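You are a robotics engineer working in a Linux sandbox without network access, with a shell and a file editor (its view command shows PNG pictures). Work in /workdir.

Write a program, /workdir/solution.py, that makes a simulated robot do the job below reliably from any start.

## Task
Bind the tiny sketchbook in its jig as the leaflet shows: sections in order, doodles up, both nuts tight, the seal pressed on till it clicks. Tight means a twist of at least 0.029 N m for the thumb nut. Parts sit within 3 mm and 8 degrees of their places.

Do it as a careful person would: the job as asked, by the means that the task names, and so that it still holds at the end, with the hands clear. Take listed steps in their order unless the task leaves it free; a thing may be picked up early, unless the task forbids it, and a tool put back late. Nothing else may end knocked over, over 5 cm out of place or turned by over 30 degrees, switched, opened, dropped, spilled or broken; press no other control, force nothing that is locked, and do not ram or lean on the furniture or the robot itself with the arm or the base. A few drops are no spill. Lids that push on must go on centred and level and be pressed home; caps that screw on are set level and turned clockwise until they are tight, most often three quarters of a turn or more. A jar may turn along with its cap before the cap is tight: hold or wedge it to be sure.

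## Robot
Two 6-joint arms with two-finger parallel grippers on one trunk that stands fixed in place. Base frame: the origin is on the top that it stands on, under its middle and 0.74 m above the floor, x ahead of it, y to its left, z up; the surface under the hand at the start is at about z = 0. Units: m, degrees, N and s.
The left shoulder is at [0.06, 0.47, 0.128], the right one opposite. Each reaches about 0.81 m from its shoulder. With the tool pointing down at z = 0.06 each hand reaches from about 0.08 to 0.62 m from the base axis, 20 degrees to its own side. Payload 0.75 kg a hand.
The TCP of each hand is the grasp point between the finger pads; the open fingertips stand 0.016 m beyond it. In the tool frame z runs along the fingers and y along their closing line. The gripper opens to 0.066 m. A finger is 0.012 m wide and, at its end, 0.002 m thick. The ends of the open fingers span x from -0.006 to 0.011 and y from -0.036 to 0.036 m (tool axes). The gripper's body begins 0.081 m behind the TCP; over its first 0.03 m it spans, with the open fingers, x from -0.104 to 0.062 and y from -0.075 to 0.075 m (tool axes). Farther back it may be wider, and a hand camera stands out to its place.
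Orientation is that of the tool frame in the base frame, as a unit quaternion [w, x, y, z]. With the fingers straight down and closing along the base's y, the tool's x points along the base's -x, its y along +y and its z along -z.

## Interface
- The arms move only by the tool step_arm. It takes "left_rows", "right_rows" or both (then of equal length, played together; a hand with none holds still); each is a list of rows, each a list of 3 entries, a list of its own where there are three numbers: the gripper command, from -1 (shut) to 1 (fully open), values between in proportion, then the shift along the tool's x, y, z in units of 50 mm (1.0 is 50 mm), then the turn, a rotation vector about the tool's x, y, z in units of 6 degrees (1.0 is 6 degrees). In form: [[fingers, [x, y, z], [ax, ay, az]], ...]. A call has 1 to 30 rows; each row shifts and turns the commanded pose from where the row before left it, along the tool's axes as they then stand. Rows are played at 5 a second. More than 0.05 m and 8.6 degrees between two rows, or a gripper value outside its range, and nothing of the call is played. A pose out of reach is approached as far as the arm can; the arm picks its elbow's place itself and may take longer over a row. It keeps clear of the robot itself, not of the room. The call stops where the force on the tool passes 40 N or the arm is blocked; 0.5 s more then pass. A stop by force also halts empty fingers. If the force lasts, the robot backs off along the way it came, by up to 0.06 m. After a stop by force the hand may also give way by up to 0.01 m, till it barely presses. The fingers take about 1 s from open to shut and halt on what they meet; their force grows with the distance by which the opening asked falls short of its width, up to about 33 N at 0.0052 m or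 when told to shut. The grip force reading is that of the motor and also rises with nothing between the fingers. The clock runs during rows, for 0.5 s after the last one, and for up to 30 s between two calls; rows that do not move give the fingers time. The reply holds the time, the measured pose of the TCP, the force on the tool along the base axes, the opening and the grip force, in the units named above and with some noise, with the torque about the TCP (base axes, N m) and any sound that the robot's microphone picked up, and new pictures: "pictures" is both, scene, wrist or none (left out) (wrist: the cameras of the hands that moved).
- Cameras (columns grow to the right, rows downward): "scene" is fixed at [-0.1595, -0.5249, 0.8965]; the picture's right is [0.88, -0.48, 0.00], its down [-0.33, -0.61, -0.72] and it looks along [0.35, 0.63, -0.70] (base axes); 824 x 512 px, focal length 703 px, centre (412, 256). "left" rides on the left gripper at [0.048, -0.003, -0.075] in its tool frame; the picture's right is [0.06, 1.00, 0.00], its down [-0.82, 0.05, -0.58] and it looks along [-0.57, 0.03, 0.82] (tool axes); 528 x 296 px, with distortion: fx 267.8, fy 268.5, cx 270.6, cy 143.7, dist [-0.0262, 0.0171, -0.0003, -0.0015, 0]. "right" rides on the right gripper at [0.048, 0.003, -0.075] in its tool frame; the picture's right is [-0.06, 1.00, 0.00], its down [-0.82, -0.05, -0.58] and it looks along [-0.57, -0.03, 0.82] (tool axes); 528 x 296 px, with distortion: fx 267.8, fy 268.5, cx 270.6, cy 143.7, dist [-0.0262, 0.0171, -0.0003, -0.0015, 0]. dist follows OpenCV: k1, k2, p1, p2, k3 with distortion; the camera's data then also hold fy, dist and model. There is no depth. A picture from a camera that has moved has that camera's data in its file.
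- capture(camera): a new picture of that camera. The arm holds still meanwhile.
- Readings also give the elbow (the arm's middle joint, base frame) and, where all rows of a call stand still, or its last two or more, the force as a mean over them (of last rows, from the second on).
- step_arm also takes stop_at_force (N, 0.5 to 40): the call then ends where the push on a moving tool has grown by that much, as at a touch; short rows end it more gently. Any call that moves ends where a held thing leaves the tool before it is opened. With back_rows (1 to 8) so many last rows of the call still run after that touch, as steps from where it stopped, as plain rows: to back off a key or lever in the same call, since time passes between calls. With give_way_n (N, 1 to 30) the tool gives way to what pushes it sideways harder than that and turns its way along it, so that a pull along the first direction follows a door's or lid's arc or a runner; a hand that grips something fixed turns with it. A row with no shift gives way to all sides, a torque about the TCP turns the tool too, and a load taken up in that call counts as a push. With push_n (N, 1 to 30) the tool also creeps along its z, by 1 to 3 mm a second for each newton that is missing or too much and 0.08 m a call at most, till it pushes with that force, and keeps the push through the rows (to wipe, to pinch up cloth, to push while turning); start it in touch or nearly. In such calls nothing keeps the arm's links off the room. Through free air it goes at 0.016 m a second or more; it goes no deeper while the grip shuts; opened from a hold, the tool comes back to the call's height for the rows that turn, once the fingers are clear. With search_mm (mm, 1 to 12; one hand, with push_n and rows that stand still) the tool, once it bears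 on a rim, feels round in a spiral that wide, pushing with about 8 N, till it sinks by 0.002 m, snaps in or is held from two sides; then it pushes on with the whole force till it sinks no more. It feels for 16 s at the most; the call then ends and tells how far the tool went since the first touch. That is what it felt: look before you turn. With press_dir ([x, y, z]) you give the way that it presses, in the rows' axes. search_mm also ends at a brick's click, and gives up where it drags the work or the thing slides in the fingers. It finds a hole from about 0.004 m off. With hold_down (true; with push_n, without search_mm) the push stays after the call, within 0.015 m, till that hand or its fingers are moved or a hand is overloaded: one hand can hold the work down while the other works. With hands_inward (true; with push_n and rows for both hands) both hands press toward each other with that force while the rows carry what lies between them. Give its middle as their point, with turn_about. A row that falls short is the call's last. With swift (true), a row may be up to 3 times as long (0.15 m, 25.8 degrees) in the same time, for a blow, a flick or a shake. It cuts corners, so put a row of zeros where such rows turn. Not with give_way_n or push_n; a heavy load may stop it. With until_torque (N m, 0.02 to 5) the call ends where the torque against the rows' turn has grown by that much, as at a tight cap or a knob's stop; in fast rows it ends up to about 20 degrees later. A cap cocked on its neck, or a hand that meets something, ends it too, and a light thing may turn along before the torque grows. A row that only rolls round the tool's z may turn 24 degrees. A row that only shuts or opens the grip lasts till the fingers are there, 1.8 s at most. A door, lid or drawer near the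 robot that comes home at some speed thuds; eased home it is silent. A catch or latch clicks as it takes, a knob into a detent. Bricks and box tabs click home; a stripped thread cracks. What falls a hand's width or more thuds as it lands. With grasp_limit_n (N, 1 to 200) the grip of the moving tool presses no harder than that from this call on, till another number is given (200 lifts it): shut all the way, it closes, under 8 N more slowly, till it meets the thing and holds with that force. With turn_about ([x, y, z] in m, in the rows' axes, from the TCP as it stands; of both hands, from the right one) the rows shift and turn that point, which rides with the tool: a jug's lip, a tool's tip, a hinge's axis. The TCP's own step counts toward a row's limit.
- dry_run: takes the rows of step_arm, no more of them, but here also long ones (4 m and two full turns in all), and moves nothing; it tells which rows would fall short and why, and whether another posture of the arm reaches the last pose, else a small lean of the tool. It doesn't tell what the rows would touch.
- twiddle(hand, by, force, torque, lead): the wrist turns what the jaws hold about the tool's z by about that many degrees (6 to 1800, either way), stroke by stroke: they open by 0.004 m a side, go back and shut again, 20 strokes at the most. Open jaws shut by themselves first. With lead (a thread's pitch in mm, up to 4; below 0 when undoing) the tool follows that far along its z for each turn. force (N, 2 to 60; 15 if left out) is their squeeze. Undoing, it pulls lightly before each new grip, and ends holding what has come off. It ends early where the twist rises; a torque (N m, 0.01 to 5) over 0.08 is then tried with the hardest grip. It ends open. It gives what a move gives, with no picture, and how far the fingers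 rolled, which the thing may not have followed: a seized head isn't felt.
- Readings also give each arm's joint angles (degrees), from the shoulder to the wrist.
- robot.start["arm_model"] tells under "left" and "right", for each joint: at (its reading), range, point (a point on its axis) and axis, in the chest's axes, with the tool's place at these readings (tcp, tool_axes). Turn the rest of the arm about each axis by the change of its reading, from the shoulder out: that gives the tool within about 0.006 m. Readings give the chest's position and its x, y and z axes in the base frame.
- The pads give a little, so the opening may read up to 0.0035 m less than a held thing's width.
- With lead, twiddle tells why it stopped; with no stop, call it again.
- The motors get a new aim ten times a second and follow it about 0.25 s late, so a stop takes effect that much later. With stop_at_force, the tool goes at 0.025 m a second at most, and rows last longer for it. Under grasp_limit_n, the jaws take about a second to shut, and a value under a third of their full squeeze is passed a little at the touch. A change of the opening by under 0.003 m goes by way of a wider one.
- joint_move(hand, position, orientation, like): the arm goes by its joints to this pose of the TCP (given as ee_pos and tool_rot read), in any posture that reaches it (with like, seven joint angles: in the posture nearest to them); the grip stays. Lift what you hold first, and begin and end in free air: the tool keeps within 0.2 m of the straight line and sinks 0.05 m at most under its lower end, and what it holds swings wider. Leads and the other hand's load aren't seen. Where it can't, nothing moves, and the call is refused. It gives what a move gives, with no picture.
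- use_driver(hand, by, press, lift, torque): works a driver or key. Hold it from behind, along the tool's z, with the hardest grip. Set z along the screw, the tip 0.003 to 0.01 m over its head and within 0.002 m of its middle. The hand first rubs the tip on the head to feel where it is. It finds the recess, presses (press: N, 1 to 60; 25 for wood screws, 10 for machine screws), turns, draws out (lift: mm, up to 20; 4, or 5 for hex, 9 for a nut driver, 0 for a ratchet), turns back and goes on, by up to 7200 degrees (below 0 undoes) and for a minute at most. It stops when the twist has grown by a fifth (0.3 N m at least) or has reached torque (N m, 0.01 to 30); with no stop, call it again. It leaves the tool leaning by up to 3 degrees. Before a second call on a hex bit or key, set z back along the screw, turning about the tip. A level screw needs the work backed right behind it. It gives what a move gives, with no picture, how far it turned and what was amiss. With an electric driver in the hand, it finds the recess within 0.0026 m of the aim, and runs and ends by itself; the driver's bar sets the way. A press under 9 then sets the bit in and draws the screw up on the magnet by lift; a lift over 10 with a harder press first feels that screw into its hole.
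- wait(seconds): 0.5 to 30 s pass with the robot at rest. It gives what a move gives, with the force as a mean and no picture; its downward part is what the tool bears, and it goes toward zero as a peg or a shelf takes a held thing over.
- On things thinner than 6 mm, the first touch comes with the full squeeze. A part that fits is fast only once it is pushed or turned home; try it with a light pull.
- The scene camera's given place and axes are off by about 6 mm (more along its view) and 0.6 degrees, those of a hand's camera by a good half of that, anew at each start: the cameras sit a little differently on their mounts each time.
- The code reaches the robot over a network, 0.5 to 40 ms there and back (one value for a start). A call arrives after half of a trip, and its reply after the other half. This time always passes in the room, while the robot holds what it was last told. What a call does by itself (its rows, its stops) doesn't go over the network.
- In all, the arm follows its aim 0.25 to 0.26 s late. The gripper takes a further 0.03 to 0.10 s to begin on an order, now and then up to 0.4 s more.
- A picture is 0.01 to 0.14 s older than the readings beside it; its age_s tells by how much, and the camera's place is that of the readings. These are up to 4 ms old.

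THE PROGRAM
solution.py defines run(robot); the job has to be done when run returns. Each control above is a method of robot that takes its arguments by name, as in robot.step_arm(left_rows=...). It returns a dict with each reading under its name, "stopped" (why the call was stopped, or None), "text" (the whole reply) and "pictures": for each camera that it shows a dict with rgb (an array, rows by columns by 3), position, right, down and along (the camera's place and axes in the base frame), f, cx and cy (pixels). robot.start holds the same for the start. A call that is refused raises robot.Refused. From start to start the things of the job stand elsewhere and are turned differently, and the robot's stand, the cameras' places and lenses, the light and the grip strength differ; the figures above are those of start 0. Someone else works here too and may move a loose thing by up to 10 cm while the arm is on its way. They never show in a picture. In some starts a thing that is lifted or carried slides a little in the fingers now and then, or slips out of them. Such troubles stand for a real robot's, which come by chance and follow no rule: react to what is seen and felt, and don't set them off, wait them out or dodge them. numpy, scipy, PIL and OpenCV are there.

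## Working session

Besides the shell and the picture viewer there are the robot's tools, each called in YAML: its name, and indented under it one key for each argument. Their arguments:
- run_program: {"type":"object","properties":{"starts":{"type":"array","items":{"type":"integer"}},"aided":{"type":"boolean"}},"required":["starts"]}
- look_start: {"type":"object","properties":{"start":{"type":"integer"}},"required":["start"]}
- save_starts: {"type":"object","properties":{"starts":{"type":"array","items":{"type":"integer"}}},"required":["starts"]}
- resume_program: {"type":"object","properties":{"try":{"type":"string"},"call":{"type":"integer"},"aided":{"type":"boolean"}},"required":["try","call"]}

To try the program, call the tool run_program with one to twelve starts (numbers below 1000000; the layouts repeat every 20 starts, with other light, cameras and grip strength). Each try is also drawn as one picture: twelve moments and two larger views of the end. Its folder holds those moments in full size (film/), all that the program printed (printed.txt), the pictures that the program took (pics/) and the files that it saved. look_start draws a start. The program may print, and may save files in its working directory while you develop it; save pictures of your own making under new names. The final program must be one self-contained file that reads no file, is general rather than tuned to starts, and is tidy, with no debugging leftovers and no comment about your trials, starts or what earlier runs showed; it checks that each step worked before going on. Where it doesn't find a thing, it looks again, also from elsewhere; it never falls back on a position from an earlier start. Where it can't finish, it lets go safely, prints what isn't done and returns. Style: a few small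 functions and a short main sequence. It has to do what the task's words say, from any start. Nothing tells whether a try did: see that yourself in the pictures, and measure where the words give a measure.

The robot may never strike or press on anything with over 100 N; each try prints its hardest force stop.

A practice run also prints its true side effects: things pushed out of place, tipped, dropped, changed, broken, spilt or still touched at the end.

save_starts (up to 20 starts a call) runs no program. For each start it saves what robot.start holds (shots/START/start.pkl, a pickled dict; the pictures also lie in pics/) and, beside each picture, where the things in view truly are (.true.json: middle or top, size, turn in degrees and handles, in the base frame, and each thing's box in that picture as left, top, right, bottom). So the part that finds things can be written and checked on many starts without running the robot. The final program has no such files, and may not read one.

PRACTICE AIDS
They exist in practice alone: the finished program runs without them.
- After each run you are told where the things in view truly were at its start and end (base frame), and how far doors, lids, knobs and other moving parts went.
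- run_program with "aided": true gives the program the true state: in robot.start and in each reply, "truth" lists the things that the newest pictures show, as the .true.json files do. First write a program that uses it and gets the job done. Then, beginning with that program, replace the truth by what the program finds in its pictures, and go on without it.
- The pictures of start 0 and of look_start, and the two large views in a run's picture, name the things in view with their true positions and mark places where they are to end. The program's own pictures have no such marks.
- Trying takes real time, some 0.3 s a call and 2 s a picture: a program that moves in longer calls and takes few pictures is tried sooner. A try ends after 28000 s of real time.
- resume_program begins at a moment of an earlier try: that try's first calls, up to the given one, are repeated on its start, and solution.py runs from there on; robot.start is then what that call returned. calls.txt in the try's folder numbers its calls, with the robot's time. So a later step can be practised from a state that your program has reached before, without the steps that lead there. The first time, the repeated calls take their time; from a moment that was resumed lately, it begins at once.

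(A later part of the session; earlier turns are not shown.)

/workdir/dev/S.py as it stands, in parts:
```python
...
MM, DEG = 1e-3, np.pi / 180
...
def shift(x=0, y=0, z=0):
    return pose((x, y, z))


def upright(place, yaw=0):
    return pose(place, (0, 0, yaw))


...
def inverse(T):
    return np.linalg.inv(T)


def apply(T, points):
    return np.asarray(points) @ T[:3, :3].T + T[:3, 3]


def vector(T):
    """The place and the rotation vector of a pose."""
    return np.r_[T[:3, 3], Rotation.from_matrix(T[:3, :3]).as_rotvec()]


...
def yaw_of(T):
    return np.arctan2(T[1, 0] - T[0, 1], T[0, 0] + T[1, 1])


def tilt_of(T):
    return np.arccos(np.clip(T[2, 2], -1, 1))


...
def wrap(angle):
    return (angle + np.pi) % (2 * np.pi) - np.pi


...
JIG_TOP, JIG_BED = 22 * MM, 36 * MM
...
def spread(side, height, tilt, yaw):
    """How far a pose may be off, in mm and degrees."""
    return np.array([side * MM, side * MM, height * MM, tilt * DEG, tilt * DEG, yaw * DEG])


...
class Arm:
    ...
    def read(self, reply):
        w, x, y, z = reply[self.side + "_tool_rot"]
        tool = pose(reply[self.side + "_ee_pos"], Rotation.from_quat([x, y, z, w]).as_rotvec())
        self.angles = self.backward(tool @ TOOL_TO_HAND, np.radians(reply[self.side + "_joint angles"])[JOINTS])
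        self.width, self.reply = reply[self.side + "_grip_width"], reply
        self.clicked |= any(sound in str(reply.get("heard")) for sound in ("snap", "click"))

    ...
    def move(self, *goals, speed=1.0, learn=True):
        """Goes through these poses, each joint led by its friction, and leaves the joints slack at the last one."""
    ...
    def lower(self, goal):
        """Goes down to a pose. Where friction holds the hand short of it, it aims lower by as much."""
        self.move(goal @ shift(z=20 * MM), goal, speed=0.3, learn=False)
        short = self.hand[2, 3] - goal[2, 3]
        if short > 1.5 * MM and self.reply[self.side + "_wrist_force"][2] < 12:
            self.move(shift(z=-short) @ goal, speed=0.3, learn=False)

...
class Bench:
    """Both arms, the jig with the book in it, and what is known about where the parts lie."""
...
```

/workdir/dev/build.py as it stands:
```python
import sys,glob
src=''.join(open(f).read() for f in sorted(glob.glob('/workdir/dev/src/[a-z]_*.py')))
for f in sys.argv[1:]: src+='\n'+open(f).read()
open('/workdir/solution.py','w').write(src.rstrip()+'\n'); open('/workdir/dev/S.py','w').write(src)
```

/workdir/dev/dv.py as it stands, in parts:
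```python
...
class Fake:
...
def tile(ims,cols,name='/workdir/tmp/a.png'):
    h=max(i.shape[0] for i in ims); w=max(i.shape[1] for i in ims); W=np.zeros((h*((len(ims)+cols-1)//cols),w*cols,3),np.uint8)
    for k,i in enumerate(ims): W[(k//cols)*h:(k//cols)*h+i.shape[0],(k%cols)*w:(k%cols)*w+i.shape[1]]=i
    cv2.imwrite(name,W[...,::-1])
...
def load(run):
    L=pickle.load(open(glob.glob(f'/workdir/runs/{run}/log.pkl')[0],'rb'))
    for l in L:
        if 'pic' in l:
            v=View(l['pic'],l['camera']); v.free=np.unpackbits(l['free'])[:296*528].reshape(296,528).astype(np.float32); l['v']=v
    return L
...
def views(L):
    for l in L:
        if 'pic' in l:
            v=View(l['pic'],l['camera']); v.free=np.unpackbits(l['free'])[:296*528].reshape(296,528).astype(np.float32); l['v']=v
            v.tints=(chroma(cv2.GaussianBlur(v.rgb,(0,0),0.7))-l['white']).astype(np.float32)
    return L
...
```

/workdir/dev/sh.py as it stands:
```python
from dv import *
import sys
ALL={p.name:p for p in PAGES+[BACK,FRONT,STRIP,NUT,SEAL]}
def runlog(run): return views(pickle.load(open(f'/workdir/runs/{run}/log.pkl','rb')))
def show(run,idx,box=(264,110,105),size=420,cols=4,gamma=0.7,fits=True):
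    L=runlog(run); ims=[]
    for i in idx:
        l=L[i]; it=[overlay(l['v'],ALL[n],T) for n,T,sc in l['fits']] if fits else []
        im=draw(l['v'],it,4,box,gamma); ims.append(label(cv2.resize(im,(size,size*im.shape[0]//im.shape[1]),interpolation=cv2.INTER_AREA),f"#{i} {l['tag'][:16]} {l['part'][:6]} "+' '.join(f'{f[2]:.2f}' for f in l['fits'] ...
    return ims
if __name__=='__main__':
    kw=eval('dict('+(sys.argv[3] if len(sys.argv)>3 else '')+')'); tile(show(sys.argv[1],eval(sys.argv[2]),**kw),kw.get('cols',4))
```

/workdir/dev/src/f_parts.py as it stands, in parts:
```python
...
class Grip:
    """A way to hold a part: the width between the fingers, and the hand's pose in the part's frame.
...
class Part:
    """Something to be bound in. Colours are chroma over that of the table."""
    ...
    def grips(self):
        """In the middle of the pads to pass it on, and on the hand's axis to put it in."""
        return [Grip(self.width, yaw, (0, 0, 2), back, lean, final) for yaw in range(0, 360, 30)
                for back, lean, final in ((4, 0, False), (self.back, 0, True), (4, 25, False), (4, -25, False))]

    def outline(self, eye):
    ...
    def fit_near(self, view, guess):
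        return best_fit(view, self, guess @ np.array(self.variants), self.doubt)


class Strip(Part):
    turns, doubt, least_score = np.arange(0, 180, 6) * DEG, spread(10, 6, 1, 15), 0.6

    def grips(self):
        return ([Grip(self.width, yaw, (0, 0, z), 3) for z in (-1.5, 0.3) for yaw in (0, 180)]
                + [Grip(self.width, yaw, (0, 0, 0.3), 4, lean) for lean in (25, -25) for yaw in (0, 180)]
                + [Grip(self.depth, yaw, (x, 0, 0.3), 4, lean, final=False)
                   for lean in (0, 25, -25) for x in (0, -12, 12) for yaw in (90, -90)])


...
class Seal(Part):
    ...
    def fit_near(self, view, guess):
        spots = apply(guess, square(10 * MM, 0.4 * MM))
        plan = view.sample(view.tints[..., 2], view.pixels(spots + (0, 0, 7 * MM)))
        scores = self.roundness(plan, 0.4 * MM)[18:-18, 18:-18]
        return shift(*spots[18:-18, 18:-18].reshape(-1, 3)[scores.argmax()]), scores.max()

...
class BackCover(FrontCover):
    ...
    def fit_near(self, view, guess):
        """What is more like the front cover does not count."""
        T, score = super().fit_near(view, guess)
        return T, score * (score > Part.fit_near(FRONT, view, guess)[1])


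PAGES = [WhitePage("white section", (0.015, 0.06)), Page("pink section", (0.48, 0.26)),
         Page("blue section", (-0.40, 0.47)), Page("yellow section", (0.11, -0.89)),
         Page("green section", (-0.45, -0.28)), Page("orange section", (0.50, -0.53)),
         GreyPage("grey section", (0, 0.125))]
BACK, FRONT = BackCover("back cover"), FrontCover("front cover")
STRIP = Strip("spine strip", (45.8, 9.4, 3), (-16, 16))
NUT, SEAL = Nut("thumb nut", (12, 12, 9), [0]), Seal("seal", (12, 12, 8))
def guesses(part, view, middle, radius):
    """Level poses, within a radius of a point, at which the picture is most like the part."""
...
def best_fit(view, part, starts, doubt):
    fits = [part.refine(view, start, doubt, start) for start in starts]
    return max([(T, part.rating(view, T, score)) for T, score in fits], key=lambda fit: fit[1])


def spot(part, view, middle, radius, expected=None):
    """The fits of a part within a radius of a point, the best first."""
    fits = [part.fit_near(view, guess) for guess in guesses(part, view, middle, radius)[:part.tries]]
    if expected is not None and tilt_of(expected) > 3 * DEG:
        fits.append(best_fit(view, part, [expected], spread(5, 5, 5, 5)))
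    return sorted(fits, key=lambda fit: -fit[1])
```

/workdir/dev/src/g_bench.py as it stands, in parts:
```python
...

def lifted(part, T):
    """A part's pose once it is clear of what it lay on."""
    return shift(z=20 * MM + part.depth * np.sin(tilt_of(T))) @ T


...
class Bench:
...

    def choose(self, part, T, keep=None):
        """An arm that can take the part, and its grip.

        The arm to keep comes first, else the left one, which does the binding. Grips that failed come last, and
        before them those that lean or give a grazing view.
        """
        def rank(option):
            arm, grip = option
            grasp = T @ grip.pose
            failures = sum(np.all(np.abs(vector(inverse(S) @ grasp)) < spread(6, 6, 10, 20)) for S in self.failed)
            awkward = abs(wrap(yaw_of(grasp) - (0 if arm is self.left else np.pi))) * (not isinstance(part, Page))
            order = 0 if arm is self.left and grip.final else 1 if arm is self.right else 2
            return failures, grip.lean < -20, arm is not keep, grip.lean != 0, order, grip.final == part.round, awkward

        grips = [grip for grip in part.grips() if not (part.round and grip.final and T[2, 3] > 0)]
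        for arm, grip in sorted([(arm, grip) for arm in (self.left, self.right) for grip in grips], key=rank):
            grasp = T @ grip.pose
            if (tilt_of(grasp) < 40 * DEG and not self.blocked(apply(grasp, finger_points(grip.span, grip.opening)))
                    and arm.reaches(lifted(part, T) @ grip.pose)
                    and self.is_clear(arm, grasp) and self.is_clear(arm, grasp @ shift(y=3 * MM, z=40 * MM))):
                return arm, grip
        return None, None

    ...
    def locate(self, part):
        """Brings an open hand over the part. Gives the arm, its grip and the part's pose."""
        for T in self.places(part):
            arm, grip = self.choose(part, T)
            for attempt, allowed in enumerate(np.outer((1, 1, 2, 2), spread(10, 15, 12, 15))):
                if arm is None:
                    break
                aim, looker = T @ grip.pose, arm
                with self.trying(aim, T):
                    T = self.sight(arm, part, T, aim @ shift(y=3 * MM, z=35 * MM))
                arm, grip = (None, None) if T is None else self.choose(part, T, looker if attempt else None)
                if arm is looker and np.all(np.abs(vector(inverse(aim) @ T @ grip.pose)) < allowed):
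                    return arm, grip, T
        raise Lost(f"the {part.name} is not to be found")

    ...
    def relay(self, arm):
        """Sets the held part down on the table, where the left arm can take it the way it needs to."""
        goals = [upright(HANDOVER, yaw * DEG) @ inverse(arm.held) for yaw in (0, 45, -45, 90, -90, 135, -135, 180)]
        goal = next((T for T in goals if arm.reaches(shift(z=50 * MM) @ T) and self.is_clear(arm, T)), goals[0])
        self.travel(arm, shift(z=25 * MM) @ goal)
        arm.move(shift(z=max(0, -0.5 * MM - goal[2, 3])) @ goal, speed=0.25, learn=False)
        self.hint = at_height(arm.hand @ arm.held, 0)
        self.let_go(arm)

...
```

```bash
cd /workdir/runs; awk '/STATE front/{f=1} /STATE spine/{f=0} f' 033_start120/log.txt | grep -v "^  fit\|move l to \[280\|move r to \[ 280\|200\. \] \[" | cut -c1-130 | head -60; echo; awk '/^jig/{f=1} /STATE back/{f=0} f' 033_start122/log.txt | grep "spot\|sight"; awk '/^jig/{f=1} /STATE back/{f=0} f' 033_start124/log.txt | grep -v "200\. \] \[\|scan" | cut -c1-130 | head -32
```

```text
STATE front 502.2
  c262 move r to [ 338.2 -150.8   48.1] [ -0.1   0.  177.1] err [-1.  -0.1 -1. ] [-0.1  0.2  0.1] F [2.9 2.8 0.1] w 66.1
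#53 look right sight/locate/fetch spine strip t=515
  spot spine strip [ 337.3 -152.1   12.7] [ -0.1  -0.2 163.3] score 0.42
  spot spine strip [ 310.  -152.    -2.3] [-0.   0.  47.1] score 0.34
  c266 move r to [200.   5. 200.] [11.8 11.8 89.4] err [0.1 0.5 1.9] [-0.3  0.  -0.3] F [1.7 3.4 2.9] w 66.1
#54 look right scan/survey/places/locate spine strip t=546
  c269 move r to [ 200. -135.  200.] [11.8 11.8 89.4] err [-0.  -0.6 -2.4] [-0.2  0.3  0.1] F [2.2 4.6 1.5] w 66.1
#55 look right scan/survey/places/locate spine strip t=551
  c272 move l to [160. 125. 200.] [27.4 27.4 86.9] err [ 0.3 -1.4 -0.1] [-0.2 -0.3 -0. ] F [ 2.5 -2.7  2.2] w 66.1
#56 look left scan/survey/places/locate spine strip t=558
  c275 move l to [170. 155. 200.] [11.8 11.8 89.4] err [ 0.5 -0.7 -0.4] [0.  0.1 0.2] F [ 0.3 -0.7 -2.5] w 66.1
#57 look left scan/survey/places/locate spine strip t=562
  c278 move l to [170. 295. 200.] [11.8 11.8 89.4] err [ 0.4 -0.2  0.7] [-0.2  0.4 -0.3] F [ 0.3 -0.1  1.8] w 66.1
#58 look left scan/survey/places/locate spine strip t=565
  c281 move l to [170. 435. 200.] [11.8 11.8 89.4] err [-0.6  0.6 -0. ] [ 0.1 -0.  -0.3] F [-1.5  0.3  2.7] w 66.1
#59 look left scan/survey/places/locate spine strip t=569
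  c284 move l to [170. 575. 200.] [11.8 11.8 89.4] err [ 0.1 -0.4 -0.2] [ 0.4  0.4 -0.1] F [ 2.8  1.6 -1.1] w 66.1
#60 look left scan/survey/places/locate spine strip t=574
  c287 move r to [ 338.  -148.8   47.4] [ -0.4  -0.  177.1] err [ 0.6  1.9 -1.6] [ 0.1 -0.2  0.1] F [ 1.4  0.7 -2. ] w 66.1
#61 look right sight/locate/fetch spine strip t=585
  spot spine strip [ 337.3 -152.8   13.5] [ -0.   -0.1 162.9] score 0.37
  spot spine strip [ 342.9 -147.3   -2.8] [ 0.1  0.1 13.1] score 0.38
  c292 move l to [324.1  35.   46.5] [ -0.    0.  -74.4] err [-0.7 -0.1  2.3] [-0.  -0.1 -0. ] F [-3.9  5.4 -1. ] w 66.1
#62 look left sight/locate/fetch spine strip t=612
  spot spine strip [276.   29.4  13. ] [  0.    0.1 122.1] score 0.24
  c295 move l to [347.1 332.1  45.8] [  0.1   0.1 -70.4] err [ 0.1 -0.9  0.2] [ 0.   0.1 -0. ] F [-2.9  1.6 -0.8] w 66.1
#63 look left sight/locate/fetch spine strip t=618
  c298 move l to [321.  237.1  86.5] [ 0.   0.  32.4] err [-1.  -0.5 -0.6] [0.1 0.2 0.1] F [ 1.8 -2.2  0.5] w 66.1
#64 look left sight/locate/fetch spine strip t=628
  spot spine strip [280.9 225.8  51. ] [-0.  -0.  34.7] score 0.29
  spot spine strip [281.4 218.2  27.3] [-0.1  0.1 30.2] score 0.35
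  c301 move r to [290. -90. 200.] [11.8 11.8 89.4] err [-0.9 -0.2  0.1] [0.1 0.1 0.1] F [-0.2 -1.  -1.3] w 66.1
#65 look right scan/survey/places/locate spine strip t=635
  c304 move r to [ 290. -230.  200.] [11.8 11.8 89.4] err [ 0.2 -0.5 -0.5] [-0.   0.2  0. ] F [ 0.2  2.  -1.3] w 66.1
#66 look right scan/survey/places/locate spine strip t=639
  c308 move l to [160.  30. 200.] [27.4 27.4 86.9] err [ 0.7  0.2 -0.6] [ 0.1 -0.   0. ] F [-5.3 11.3 -5.8] w 66.1
#67 look left scan/survey/places/locate spine strip t=648
  c311 move l to [260.  60. 200.] [11.8 11.8 89.4] err [-0.  -2.8 -1.3] [-0.   0.   0.2] F [ 4.7 -8.5  0.6] w 66.1
#68 look left scan/survey/places/locate spine strip t=651
  c314 move l to [260. 200. 200.] [11.8 11.8 89.4] err [-1.2 -0.7 -0.5] [-0.2  0.2 -0.2] F [ 2.6 -3.5 -0.3] w 66.1
#69 look left scan/survey/places/locate spine strip t=656
  c317 move l to [260. 340. 200.] [11.8 11.8 89.4] err [-0.1  0.2  0.6] [ 0.3 -0.   0.1] F [ 2.1 -1.9  0.1] w 66.1
#70 look left scan/survey/places/locate spine strip t=659
  c320 move l to [260. 480. 200.] [11.8 11.8 89.4] err [-0.6  1.1  0.8] [-0.1  0.1  0.1] F [-2.7 -0.1  0.5] w 66.1
#71 look left scan/survey/places/locate spine strip t=663
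  c323 move r to [ 336.7 -150.8   48.3] [ -0.2  -0.1 177. ] err [ 0.2 -0.6 -0.3] [0.  0.2 0.3] F [4.4 4.4 0. ] w 66.1
#72 look right sight/locate/fetch spine strip t=672
  spot spine strip [ 338.5 -150.5   16.2] [ -0.1   0.2 176.2] score 0.90
  c326 fingers 60 -> 60.2 grip 0.0 z 48.0
  c327 move r to [ 338.7 -147.5   14.6] [ -0.1   0.2 176.2] err [0.3 0.6 0.6] [ 0.1  0.1 -0.2] F [-5.8 -7.6 -1.8] w 60.2
  c328 fingers 0 -> 45.8 grip 9.7 z 15.3
  held [0.  3.  0.8] [0. 0. 0.]
  c329 move r to [ 338.7 -147.5   34.7] [ -0.1   0.2 176.2] err [-0.2  0.2 -0.7] [ 0.1  0.  -0.2] F [ 3.6  3.6 -0.7] w 45.8
  c331 move r to [165.   77.   24.2] [0. 0. 0.] err [ 0.6 -0.5  0.6] [ 0.1 -0.   0.1] F [ 2.  13.4  0.5] w 45.8
  c332 move r to [165.   77.   -0.5] [0. 0. 0.] err [0.2 0.8 3.4] [ 0.4 -0.1  0.2] F [3.  9.3 1.1] w 45.8
  c334 fingers 58 -> 57.7 grip 0.1 z 3.4
  c335 move r to [164.9  77.5  28.4] [ 0.3 -0.1  0.2] err [-0.2 -0.4 -0.8] [-0.  -0.  -0.1] F [ 0.6  3.5 -1.1] w 57.7
  c337 move l to [165.1  80.7  33.5] [0.  0.  0.2] err [-1.  -0.4 -0. ] [ 0.   0.  -0.1] F [ 1.4 -4.7 -1. ] w 66.1
#73 look left sight/locate/fetch spine strip t=707

#17 look right sight/locate/fetch back cover t=122
  spot back cover [354.2  -8.3   5.2] [-0.   0.  83.1] score 0.52
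#18 look left sight/locate/fetch back cover t=136
  spot back cover [366.6  11.5   6.4] [ -0.   -0.  -87.9] score 0.47
#19 look left sight/locate/fetch back cover t=148
  spot back cover [368.4  -6.2  13.7] [-23.4  50.5  -1.9] score 0.47
#20 look left sight/locate/fetch back cover t=154
  spot back cover [361.2 -11.9  10.6] [10.1  1.4 85.7] score 0.60
#21 look left sight/locate/fetch back cover t=168
  spot back cover [206.3 402.1   3.8] [-5.  -2.2 48.6] score 0.52
#22 look left sight/locate/fetch back cover t=194
  spot back cover [165.5  79.8  -0.8] [ 0.5 -0.1  1.5] score 0.85
jig [311.5 148.7   0. ] [ 0.   0.  -0.9] [ 0.867  0.301 -0.203 -1.731 -0.789  0.937] [-0.97  -0.241  0.333  0.824  1.473 -0.846]
  c36 move r to [230. -60. 200.] [11.8 11.8 89.4] err [-0.3 -0.8 -0.6] [-0.   0.2 -0.1] F [ 0.6 -1.4 -0.7] w 66.0
  c39 move r to [ 230. -200.  200.] [11.8 11.8 89.4] err [ 0.6 -1.7 -1.2] [-0.1 -0.2  0.2] F [ 1.6  2.7 -0.3] w 66.0
  c42 move r to [ 280. -230.  110.] [ 0.   0.  90.1] err [ 1.2 -0.5  0.1] [-0.1 -0.1  0.1] F [3.  3.6 0.2] w 66.0
  c43 move l to [160.  60. 200.] [27.4 27.4 86.9] err [ 0.7 -1.1  0.8] [-0.3  0.1  0.1] F [-1.6  3.1 -0.6] w 66.0
  c46 move l to [200.  90. 200.] [11.8 11.8 89.4] err [-0.1 -0.1  0. ] [ 0.1 -0.1 -0.4] F [ 1.5 -2.6 -0.9] w 66.0
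  c49 move l to [200. 230. 200.] [11.8 11.8 89.4] err [-1.3  0.8 -0. ] [-0.1  0.1 -0.2] F [ 3.5 -4.8  2.8] w 66.0
  c52 move l to [200. 370. 200.] [11.8 11.8 89.4] err [-0.7  1.1 -0.6] [ 0.1  0.1 -0.1] F [-2.3  1.9 -1.2] w 66.0
  c55 move l to [200. 510. 200.] [11.8 11.8 89.4] err [-0.2  0.2  0.1] [-0.  -0.  -0.1] F [-2.6 -1.8  0.8] w 66.0
  c58 move l to [240.7 504.4  68. ] [11.4 -9.7 57.1] err [ 0.4 -0.8 -0.9] [ 0.1  0.3 -0.1] F [ 7.3 -0.7 -0.5] w 66.0
#17 look left sight/locate/fetch back cover t=120
  fit back cover [232.3 498.6  18. ] [ 0.   0.  -5.2] score 0.22
  fit back cover [232.2 498.6  15.1] [  3.3 -18.5  -4.8] score 0.65
  fit front cover [232.8 498.8  16.8] [-0.  -0.  -5.8] score 0.21
  fit back cover [224.1 503.   14.2] [-0.1 -0.  80.1] score 0.27
  fit back cover [222.3 499.8  16. ] [ 14.7 -32.7 172.1] score 0.43
  fit front cover [224.8 502.6  12.4] [-0.  0. 80.] score 0.22
  spot back cover [232.2 498.6  15.1] [  3.3 -18.5  -4.8] score 0.65
  c61 fingers 18 -> 17.7 grip 0.0 z 67.2
  c62 move l to [246.3 511.8  35.2] [11.7 -8.6 57.1] err [-0.2  0.7 -1.2] [ 0.3  0.1 -0.2] F [ 3.5 -0.6 -1.5] w 17.7
  c63 settle err [-0.1 -0.2  0.1] [-0.1 -0.1  0. ]
  c64 fingers 0 -> 3.3 grip 14.0 z 35.3
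  held [-22.7   3.  -16.1] [-18.1 -10.5 -59.4]
  c65 move l to [246.3 511.8  69.3] [11.7 -8.6 57.1] err [0.3 0.1 1. ] [-0.2 -0.1  0.4] F [-4.4  0.8 -1.9] w 3.3
  c66 move l to [183.5  95.5  39.1] [18.1 10.5 59.4] err [0.4 0.7 0.7] [-0.1 -0.2  0.1] F [-3.7  8.2 -0.7] w 3.3
  c67 move l to [183.5  95.5  14.1] [18.1 10.5 59.4] err [-0.6  0.   1.7] [-0.   0.1 -0.2] F [-3.8  5.2  1. ] w 3.3
  c69 fingers 15 -> 15.3 grip 0.1 z 16.2
  c70 move l to [184.1  94.6  41.2] [18.1 10.5 59.3] err [-1.1 -1.5 -1.8] [ 0.1  0.1 -0.2] F [ 2.  -4.7 -3.1] w 15.3
  c71 move l to [165.2  96.2  47. ] [ 0.   0.  -0.2] err [ 0.6 -0.3 -0.6] [-0.3  0.1  0.2] F [-0.4 -0.6 -1.2] w 65.7
#18 look left sight/locate/fetch back cover t=149
  fit back cover [166.3  78.9  -0. ] [0.1 0.  0.7] score 0.85
  fit front cover [166.3  78.8  -0.3] [-0.1  0.   0.6] score 0.34
```

```bash
cd /workdir/dev; python - <<'E'
from sh import *
ims=show('033_start120',[53,61,72],box=(264,110,105),size=400)+show('033_start122',[17,20,21],box=(264,110,105),size=400)
tile(ims,3)
E
awk '/^jig/{f=1} /STATE back/{f=0} f' ../runs/033_start122/log.txt | sed -n '/#17/,/#22/p' | cut -c1-130;  awk '/^jig/{f=1} /STATE back/{f=0} f' ../runs/033_start124/log.txt | sed -n '/#18/,$p' | cut -c1-130 | head -24
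```

```text
#17 look right sight/locate/fetch back cover t=122
  fit back cover [364.2  -6.7  15.7] [  -0.    -0.1 -178.2] score 0.72
  fit back cover [364.   -6.6  15.8] [   7.2   -2.6 -177.5] score 0.75
  fit front cover [364.2  -6.8  15.5] [-0.  -0.   1.7] score 0.72
  fit back cover [354.2  -8.3   5.2] [-0.   0.  83.1] score 0.52
  fit back cover [364.1  -6.6  15.8] [   3.5   -1.5 -177.9] score 0.68
  fit front cover [353.6  -7.3  15.3] [ 0.  -0.   2.8] score 0.25
  spot back cover [354.2  -8.3   5.2] [-0.   0.  83.1] score 0.52
  c61 move r to [ 280.  -296.2  110. ] [0. 0. 8.] err [ 0.3  0.1 -0.6] [0.1 0.  0.1] F [-2.6 -1.9 -2.8] w 66.0
  c62 move l to [337.3  -6.2  52.2] [-0.   0.  83.1] err [-0.7  1.3  4. ] [-0.1  0.4  0. ] F [ 2.7 -3.2  1.3] w 66.0
#18 look left sight/locate/fetch back cover t=136
  fit back cover [371.1  -6.8  -3.7] [ 0.  -0.1 92. ] score 0.26
  fit back cover [365.1  -6.2  15.2] [-12.9   8.7   1.6] score 0.45
  fit front cover [367.5  -6.6  12.8] [-0.   0.1  1.5] score 0.65
  fit back cover [366.6  11.5   6.4] [ -0.   -0.  -87.9] score 0.47
  fit back cover [373.1   7.9   0.4] [ -3.9 -10.7   2.5] score 0.50
  fit front cover [367.   11.8   5.5] [-0.  -0.  91.2] score 0.22
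  spot back cover [366.6  11.5   6.4] [ -0.   -0.  -87.9] score 0.47
  c66 move l to [383.5  12.1  53.4] [ -0.   -0.  -87.9] err [-0.1  1.8  5.3] [ 0.3 -0.4 -0. ] F [  7.3 -11.    2.5] w 66.0
#19 look left sight/locate/fetch back cover t=148
  fit back cover [366.5  -6.3  14.8] [   0.1    0.  -178.3] score 0.43
  fit back cover [366.7  -6.3  15.2] [   0.7    2.3 -178.4] score 0.58
  fit front cover [366.4  -6.5  14.5] [0.  0.  1.8] score 0.65
  fit back cover [351.2  -9.8  -3.8] [-0.  -0.  91.5] score 0.33
  fit back cover [368.4  -6.2  13.7] [-23.4  50.5  -1.9] score 0.47
  fit front cover [351.3  -9.8  -3.6] [  0.1  -0.  -87.8] score 0.26
  spot back cover [368.4  -6.2  13.7] [-23.4  50.5  -1.9] score 0.47
  c69 move l to [384.3  30.9  55.4] [-41.8   6.1 -84.2] err [ 0.6 -0.3  2.3] [ 0.1  0.2 -0.1] F [-11.4   9.4  -2.1] w 66.0
#20 look left sight/locate/fetch back cover t=154
  fit back cover [363.2  -9.4  13.3] [   0.4   -0.3 -177.8] score 0.37
  fit back cover [361.2 -11.9  10.6] [10.1  1.4 85.7] score 0.60
  fit front cover [363.5  -9.1  13.5] [-0.1 -0.2  2. ] score 0.50
  fit back cover [369.6  12.8  17.8] [-0.   0.  91.4] score 0.30
  fit back cover [361.2 -11.9  10.6] [10.1  1.4 85.7] score 0.60
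  fit front cover [369.9  12.8  17.9] [-0.1  0.1 91.5] score 0.17
  spot back cover [361.2 -11.9  10.6] [10.1  1.4 85.7] score 0.60
  c73 move l to [201.9 401.7  56.7] [14.   6.8 51.2] err [-0.8 -0.6 -1.5] [0.5 0.  0. ] F [ 1.7 -0.6 -5.1] w 66.0
#21 look left sight/locate/fetch back cover t=168
  fit back cover [206.3 402.1   4.6] [   0.2   -0.1 -132.1] score 0.31
  fit back cover [206.3 402.1   3.8] [-5.  -2.2 48.6] score 0.52
  fit front cover [206.3 402.3   5.1] [-0.  -0.  48.4] score 0.23
  spot back cover [206.3 402.1   3.8] [-5.  -2.2 48.6] score 0.52
  c76 fingers 50 -> 50.1 grip 0.0 z 55.4
  c77 move l to [194.8 412.2  13. ] [23.1 10.5 47.9] err [ 0.4 -0.2 -0.9] [ 0.2 -0.   0.1] F [ 0.3  0.1 -5.2] w 50.1
  c78 fingers 0 -> 35.7 grip 8.0 z 12.3
  held [  0.  -17.4  -1.3] [-30.   0.   0.]
  c79 move l to [194.8 412.2  37. ] [23.1 10.5 47.9] err [ 0.3 -1.1  2.5] [-0.3 -0.  -0.1] F [ 2.1 -1.6  1.4] w 35.4
  c80 move l to [165.   94.5  34.8] [30.  0.  0.] err [-0.8 -1.  -1.7] [-0.2  0.2  0.3] F [ 1.2 -7.9  0.5] w 35.4
  c81 move l to [165.   94.5   9.8] [30.  0.  0.] err [0.  0.2 0.9] [0.  0.1 0. ] F [-0.9  2.   2.5] w 35.2
  c83 fingers 47 -> 47.2 grip 0.1 z 10.5
  c84 move l to [164.9  93.7  35.5] [29.9  0.3  0. ] err [-0.9 -1.1 -3.4] [ 0.2  0.1 -0.2] F [  3.5 -13.9  -2.4] w 47.2
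  c85 move l to [165.   96.7  47. ] [0. 0. 0.] err [-0.3 -0.  -0.8] [0.3 0.  0. ] F [ 1.7 -8.8 -1.5] w 66.0
#22 look left sight/locate/fetch back cover t=194
#18 look left sight/locate/fetch back cover t=149
  fit back cover [166.3  78.9  -0. ] [0.1 0.  0.7] score 0.85
  fit front cover [166.3  78.8  -0.3] [-0.1  0.   0.6] score 0.34
  fit back cover [172.3  70.4 -17.6] [  0.1  -0.  -89. ] score 0.13
  fit back cover [166.3  79.1   0.1] [0.6 0.2 0.7] score 0.77
  fit front cover [172.1  70.7 -16.7] [  0.    0.  -89.8] score 0.18
  spot back cover [166.3  78.9  -0. ] [0.1 0.  0.7] score 0.85
  c74 fingers 50 -> 50.7 grip 0.0 z 46.7
  c75 move l to [166.2  92.9  12. ] [0.1 0.  0.7] err [ 0.3 -0.7  0.9] [-0.1  0.  -0.1] F [ 1.7 -3.2 -1. ] w 50.7
  c76 fingers 0 -> 35.1 grip 8.5 z 12.9
  held [  0.  -13.3 -12.9] [0. 0. 0.]
  c77 move l to [166.2  92.9  32.1] [0.1 0.  0.7] err [ 0.6 -0.1 -0.4] [ 0.1 -0.  -0. ] F [ 0.9 -2.7  0.1] w 35.1
  c78 move l to [311.7 163.2  63.2] [-3.   0.  -0.9] err [0.1 0.5 1.7] [-0.  -0.3 -0.2] F [-4.   5.  -0.8] w 34.8
#19 look left measure/enter/lay_cover back cover t=162
  fit back cover [312.3 149.2  52. ] [-3.   0.  -1.3] score 0.00
TROUBLE the back cover has shifted in the fingers
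  c81 move l to [312.  163.7  77. ] [-3.  -0.3 -1. ] err [ 0.5  0.  -0.4] [0.2 0.1 0.1] F [ 4.  -4.9 -0.7] w 34.8
  c82 move l to [165.   93.3  37.9] [0. 0. 0.] err [-0.6  0.7  0.2] [ 0.1 -0.  -0.1] F [ 0.9 -4.5 -0.9] w 34.8
  c83 move l to [165.   93.3  12.9] [0. 0. 0.] err [-0.1 -1.7  6.1] [-0.3 -0.1 -0.1] F [-2.   3.   8.6] w 34.8
  c85 fingers 47 -> 46.8 grip 0.0 z 19.3
  c86 move l to [166.5  91.8  44.3] [-0.3 -0.1  0.3] err [ 0.   0.4 -0.8] [ 0.1  0.  -0.1] F [ 0.1 -0.6 -2.7] w 46.8
  c87 move l to [164.9  95.2  47. ] [ 0.   0.  -0.1] err [-0.2  0.6 -0.8] [ 0.1  0.1 -0.3] F [ 1.  -2.2 -3.1] w 65.7
#20 look left sight/locate/fetch back cover t=176
  fit back cover [163.7  78.4  -0.1] [0.1 0.1 5.6] score 0.89
```

View /workdir/tmp/a.png

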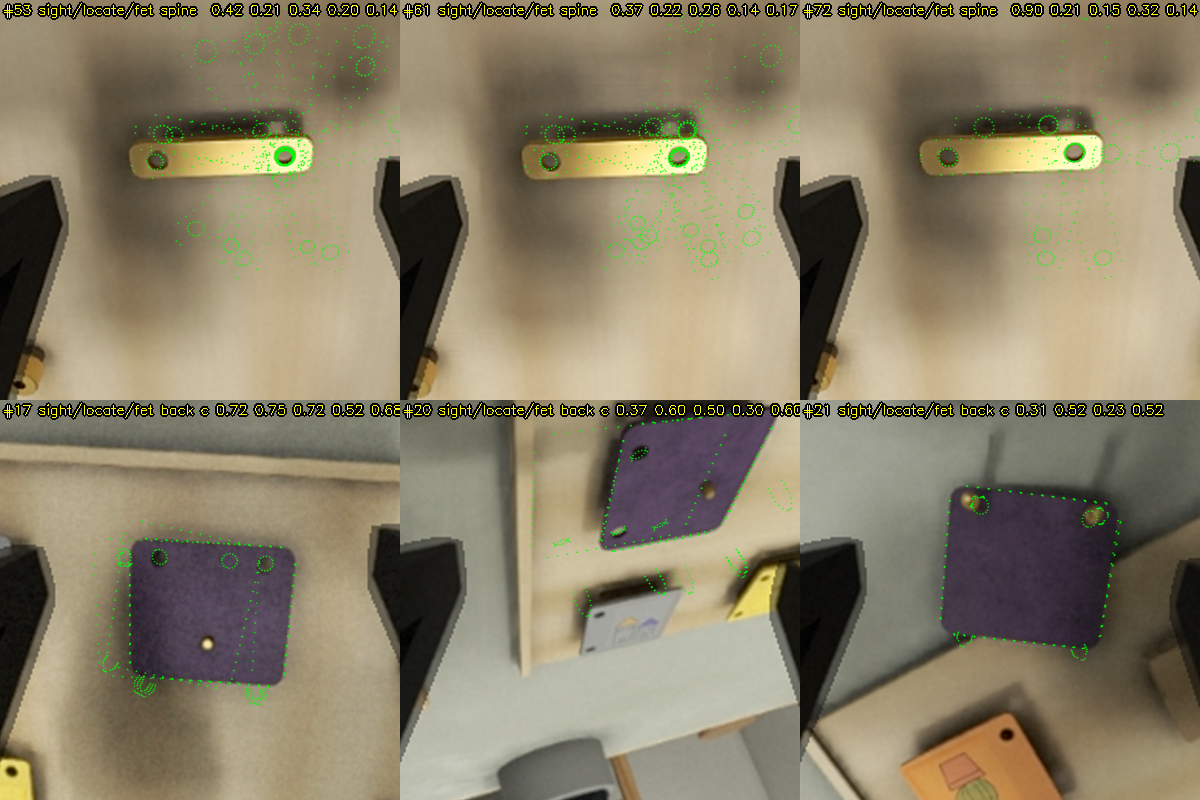

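```bash
cd /workdir/dev; python - <<'E'
def sub(f,a,b):
    s=open(f).read(); assert s.count(a)==1,(f,a,s.count(a)); open(f,'w').write(s.replace(a,b))
P='src/f_parts.py'; G='src/g_bench.py'
sub(P,'''    if expected is not None and tilt_of(expected) > 3 * DEG:
        fits.append(best_fit(view, part, [expected], spread(5, 5, 5, 5)))
''','''    if expected is not None:
        fits.append(best_fit(view, part, [expected], spread(5, 5, 5, 5) if tilt_of(expected) > 3 * DEG else part.doubt))
''')
sub(P,'''    turns, doubt, least_score = np.arange(0, 180, 6) * DEG, spread(10, 6, 1, 15), 0.6
''','''    turns, doubt, least_score = np.arange(0, 180, 6) * DEG, spread(10, 6, 1, 15), 0.6
    variants = [upright((0, y * MM, 0), yaw * DEG) for y, yaw in ((0, 0), (2.5, 9), (2.5, -9), (-2.5, 9), (-2.5, -9))]
''')
sub(G,'''def lifted(part, T):''','''def alike(A, B):
    return np.all(np.abs(vector(inverse(A) @ B)) < spread(6, 6, 10, 20))


def lifted(part, T):''')
sub(G,'''    def choose(self, part, T, keep=None):
        """An arm that can take the part, and its grip.

        The arm to keep comes first, else the left one, which does the binding. Grips that failed come last, and
        before them those that lean or give a grazing view.
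        """
        def rank(option):
            arm, grip = option
            grasp = T @ grip.pose
            failures = sum(np.all(np.abs(vector(inverse(S) @ grasp)) < spread(6, 6, 10, 20)) for S in self.failed)
''','''    def choose(self, part, T, keep=None, aim=None):
        """An arm that can take the part, and its grip.

        The arm to keep comes first, best with the aim that it has; else the left one, which does the binding. Grips
        that failed come last, and before them those that lean or give a grazing view.
        """
        def rank(option):
            arm, grip = option
            grasp = T @ grip.pose
            failures, stays = sum(alike(S, grasp) for S in self.failed), arm is keep and alike(aim, grasp)
''')
sub(G,'''            return failures, grip.lean < -20, arm is not keep, grip.lean != 0, order, grip.final == part.round, awkward
''','''            return (failures, not stays, grip.lean < -20, arm is not keep, grip.lean != 0, order,
                    grip.final == part.round, awkward)
''')
sub(G,"self.choose(part, T, looker if attempt else None)","self.choose(part, T, looker if attempt else None, aim)")
sub(G,'''        arm.move(shift(z=max(0, -0.5 * MM - goal[2, 3])) @ goal, speed=0.25, learn=False)
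''','''        arm.lower(shift(z=max(0, -0.5 * MM - goal[2, 3])) @ goal)
''')
E
python build.py; awk 'length>120' src/*.py; cat > t5.py <<'E'
from sh import *
import glob,os,time
L=runlog('033_start120')
for i in (53,61,72):
    v=L[i]['v']; t=time.time()
    print(i,[(np.round(T[:3,3]*1e3,1),round(s,2)) for T,s in spot(STRIP,v,np.array([0.338,-0.151,0.0145]),0.05)[:3]],[(np.round(T[:3,3]*1e3,1),round(s,2)) for T,s in spot(STRIP,v,np.array([0.338,-0.151,0.0145]),0.05,upright((.3382,-.1538,.0146),177*DEG))[:2]],time.time()-t)
# false strips: best score in close views that do not show it
R=[];B=[]
for r in sorted(glob.glob('/workdir/runs/033*')+glob.glob('/workdir/runs/031_start9[2-3]')):
    r=os.path.basename(r); L=runlog(r)
    for i,l in enumerate(L):
        if l['part']=='spine strip' and l['tag'].startswith('sight'):
            m=apply(l['hand'],(0,0,-0.033)); old=max([f[2] for f in l['fits']],default=0)
            f=spot(STRIP,l['v'],m,0.05); R.append((round(old,2),round(f[0][1],2) if f else 0))
print(sorted(R))
E
time python t5.py
```

```text
53 [(array([ 338.7, -150.2,   16. ]), np.float64(0.92)), (array([ 329.8, -150. ,   16.8]), np.float64(0.36)), (array([ 306.8, -149.1,   16.2]), np.float64(0.27))] [(array([ 338.7, -150.2,   16. ]), np.float64(0.92)), (array([ 329.8, -150. ,   16.8]), np.float64(0.36))] 1.098442554473877
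61 [(array([ 338.4, -150.5,   16. ]), np.float64(0.86)), (array([ 307.2, -154.9,   18.5]), np.float64(0.36)), (array([ 320.2, -164.1,   13.9]), np.float64(0.33))] [(array([ 338.4, -150.5,   16. ]), np.float64(0.86)), (array([ 307.2, -154.9,   18.5]), np.float64(0.36))] 1.1504302024841309
72 [(array([ 338.5, -150.5,   16.1]), np.float64(0.9)), (array([ 307.5, -156. ,   19.2]), np.float64(0.39)), (array([ 311.1, -159.6,   11.8]), np.float64(0.31))] [(array([ 338.5, -150.5,   16.1]), np.float64(0.9)), (array([ 307.5, -156. ,   19.2]), np.float64(0.39))] 1.0974061489105225
[(0, 0), (0, 0), (0, 0), (np.float64(0.21), np.float64(0.27)), (np.float64(0.24), 0), (np.float64(0.25), np.float64(0.3)), (np.float64(0.28), np.float64(0.46)), (np.float64(0.32), np.float64(0.39)), (np.float64(0.32), np.float64(0.43)), (np.float64(0.35), np.float64(0.43)), (np.float64(0.37), np.float64(0.42)), (np.float64(0.38), np.float64(0.93)), (np.float64(0.42), np.float64(0.87)), (np.float64(0.47), np.float64(0.43)), (np.float64(0.5), np.float64(0.43)), (np.float64(0.74), np.float64(0.79)), (np.float64(0.78), np.float64(0.78)), (np.float64(0.79), np.float64(0.69)), (np.float64(0.79), np.float64(0.83)), (np.float64(0.81), np.float64(0.95)), (np.float64(0.82), np.float64(0.87)), (np.float64(0.83), np.float64(0.77)), (np.float64(0.85), np.float64(0.79)), (np.float64(0.85), np.float64(0.89)), (np.float64(0.86), np.float64(0.86)), (np.float64(0.87), np.float64(0.85)), (np.float64(0.88), np.float64(0.91)), (np.float64(0.89), np.float64(0.89)), (np.float64(0.89), np.float64(0.91)), (np.float64(0.9), np.float64(0.88)), (np.float64(0.9), np.float64(0.89)), (np.float64(0.9), np.float64(0.89)), (np.float64(0.91), np.float64(0.84)), (np.float64(0.91), np.float64(0.85)), (np.float64(0.92), np.float64(0.81)), (np.float64(0.92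), np.float64(0.93)), (np.float64(0.92), np.float64(0.94)), (np.float64(0.93), np.float64(0.84)), (np.float64(0.93), np.float64(0.97)), (np.float64(0.95), np.float64(0.92)), (np.float64(0.97), np.float64(0.97)), (np.float64(1.0), np.float64(0.98))]
real	0m39.920s
user	0m37.713s
sys	0m1.219s
```

```bash
cd /workdir/runs; python - <<'E'
import glob
S=[]
for f in sorted(glob.glob('033*/log.txt')):
    rows=[];last=None
    for l in open(f):
        if l.startswith('#'): rows=[]
        if 'fit back cover' in l or 'fit front cover' in l: rows.append((l.split()[1],float(l.split()[-1])))
        if 'spot back cover' in l: last=(float(l.split()[-1]),max([s for n,s in rows if n=='front'],default=0))
        if l.startswith('  held') and last is not None: S.append(last); last=None
        if l.startswith('STATE back'): break
print(sorted(S))
E
```

```text
[(0.52, 0.23), (0.65, 0.22), (0.81, 0.27), (0.82, 0.22), (0.82, 0.3), (0.83, 0.24), (0.85, 0.32), (0.85, 0.34), (0.85, 0.36), (0.87, 0.35), (0.88, 0.27), (0.88, 0.35), (0.89, 0.3), (0.9, 0.36), (0.9, 0.39)]
```

```bash
cd /workdir/dev; python - <<'E'
def sub(f,a,b):
    s=open(f).read(); assert s.count(a)==1,(f,a,s.count(a)); open(f,'w').write(s.replace(a,b))
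P='src/f_parts.py'
sub(P,'''        """What is more like the front cover does not count."""
        T, score = super().fit_near(view, guess)
        return T, score * (score > Part.fit_near(FRONT, view, guess)[1])
''','''        """It is not where the front cover fits, stud and all."""
        if any(Part.fit_near(FRONT, view, T)[1] > 0.5 for T in guesses(FRONT, view, guess[:3, 3], 0.025)[:2]):
            return guess, 0
        return super().fit_near(view, guess)
''')
E
python build.py; awk 'length>120' src/*.py; cat > t6.py <<'E'
from sh import *
import glob,os,sys
out=[]
for r in sorted(glob.glob('/workdir/runs/033*')+glob.glob('/workdir/runs/031*')+glob.glob('/workdir/runs/030*')+glob.glob('/workdir/runs/029*'))[int(sys.argv[1])::2]:
    r=os.path.basename(r); L=pickle.load(open(f'/workdir/runs/{r}/log.pkl','rb'))
    L=views([dict(l,i=i) for i,l in enumerate(L) if l['part']=='back cover' and l['tag'].startswith('sight') and l['fits'] and i<42])
    for l in L:
        n,T,s=l['fits'][-1]
        if s>0.35:
            riv=max([Part.fit_near(FRONT,l['v'],G)[1] for G in guesses(FRONT,l['v'],T[:3,3],0.025)[:2]],default=0)
            out.append((T[1,3]<0.03 and T[0,3]>0.25,round(float(riv),2),r[:3]+r[9:],l['i']))
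print('true',sorted([o[1:] for o in out if not o[0]])[-6:],sum(not o[0] for o in out)); print('front',sorted([o[1] for o in out if o[0]]))
E
python t6.py 0 > /tmp/o0 & python t6.py 1 > /tmp/o1; wait; cat /tmp/o0 /tmp/o1
cat > t7.py <<'E'
from dv import *
st=pickle.load(open('/workdir/shots/0/start.pkl','rb'))
Arm.resync=lambda s:None; Arm.gets_to=lambda s,g:True; Bench.make_room=lambda *a:None
b=Bench(Fake(st)); b.jig=upright((0.31,0.15,0)); b.book=b.jig@shift(z=JIG_BED); b.stack=[BACK]+PAGES[:3]
for part in (PAGES[3],FRONT,STRIP,NUT,SEAL,BACK):
    res=[]
    for gap in (0,3,8):
        row=''
        for yaw in (range(0,180,15) if not part.round else [0]):
            R=upright((0,0,0),yaw*DEG); ext=np.abs(apply(R,[[part.width/2,part.depth/2,0],[part.width/2,-part.depth/2,0]])[:,0]).max()
            arm,g=b.choose(part,shift(0.255-ext-gap*MM,0.14)@R)
            row+='-' if arm is None else 'L' if g.lean else 'F' if g.final else 'u'
        res.append(row)
    print(part.name,res)
E
time python t7.py
```

```text
true [(0.34, '03398', 17), (0.35, '02978', 17), (0.36, '02973', 17), (0.37, '02970', 34), (0.38, '03192', 17), (0.39, '033126', 17)] 48
front [0.26, 0.43, 0.51, 0.56, 0.57, 0.57, 0.61, 0.61, 0.66, 0.67, 0.68, 0.68, 0.71, 0.71, 0.71, 0.72, 0.72, 0.73, 0.74, 0.74, 0.75, 0.75, 0.75, 0.76, 0.76, 0.77, 0.77, 0.77, 0.78, 0.8, 0.8, 0.8, 0.81, 0.83, 0.87, 0.88, 0.89]
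true [(0.34, '03399', 17), (0.35, '030118', 17), (0.36, '03185', 17), (0.36, '03189', 17), (0.36, '033125', 17), (0.38, '03189', 19)] 35
front [0.54, 0.54, 0.55, 0.55, 0.56, 0.6, 0.61, 0.62, 0.63, 0.67, 0.67, 0.67, 0.68, 0.68, 0.68, 0.71, 0.72, 0.72, 0.72, 0.72, 0.73, 0.74, 0.74, 0.75, 0.76, 0.77, 0.77, 0.77, 0.78, 0.79, 0.84, 0.86, 0.87, 0.87, 0.94]
yellow section ['uuuuFFFFFuuu', 'uuuuFFFFFuuu', 'uuuFFFFFFFuu']
front cover ['uuuuFFFFFuuu', 'uuuuFFFFFuuu', 'uuuFFFFFFFuu']
spine strip ['uuuuL---Luuu', 'uuuuu-L-uuuu', 'uuuuuLFLuuuu']
thumb nut ['-', 'F', 'F']
seal ['-', 'L', 'F']
back cover ['LFFFFFFFFFFF', 'LFFFFFFFFFFF', 'FFFFFFFFFFFF']
real	0m17.724s
user	0m17.369s
sys	0m0.096s
```

```bash
cd /workdir/dev; python - <<'E'
def sub(f,a,b):
    s=open(f).read(); assert s.count(a)==1,(f,a,s.count(a)); open(f,'w').write(s.replace(a,b))
P='src/f_parts.py'
sub(P,'''        """In the middle of the pads to pass it on, and on the hand's axis to put it in."""
        return [Grip(self.width, yaw, (0, 0, 2), back, lean, final) for yaw in range(0, 360, 30)
                for back, lean, final in ((4, 0, False), (self.back, 0, True), (4, 25, False), (4, -25, False))]
''','''        """In the middle of the pads to pass it on, on the hand's axis to put it in, and leaning clear of things."""
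        return [Grip(self.width, yaw, (0, 0, 2), back, lean, back == self.back) for yaw in range(0, 360, 30)
                for back, lean in ((4, 0), (self.back, 0), (4, 25), (4, -25), (6, 15))]
''')
sub(P,'''                + [Grip(self.width, yaw, (0, 0, 0.3), 4, lean) for lean in (25, -25) for yaw in (0, 180)]
''','''                + [Grip(self.width, yaw, (0, 0, 0.3), back, lean)
                   for back, lean in ((4, 25), (4, -25), (7, 14)) for yaw in (0, 180)]
''')
sub('src/g_bench.py',"awkward = abs(wrap(yaw_of(grasp) - (0 if arm is self.left else np.pi))) * (not isinstance(part, Page))","awkward = abs(wrap(yaw_of(grasp) - (0 if arm is self.left else np.pi))) * (not isinstance(part, Page))")
E
python build.py; awk 'length>120' src/*.py; python t7.py; python build.py dbg.py; cp -r src src_bak11
```

```text
yellow section ['uuuuFFFFFuuu', 'uuuuFFFFFuuu', 'uuuFFFFFFFuu']
front cover ['uuuuFFFFFuuu', 'uuuuFFFFFuuu', 'uuuFFFFFFFuu']
spine strip ['uuuuL-L-Luuu', 'uuuuuLLLuuuu', 'uuuuuLFLuuuu']
thumb nut ['L', 'F', 'F']
seal ['L', 'L', 'F']
back cover ['LFFFFFFFFFFF', 'LFFFFFFFFFFF', 'FFFFFFFFFFFF']
```

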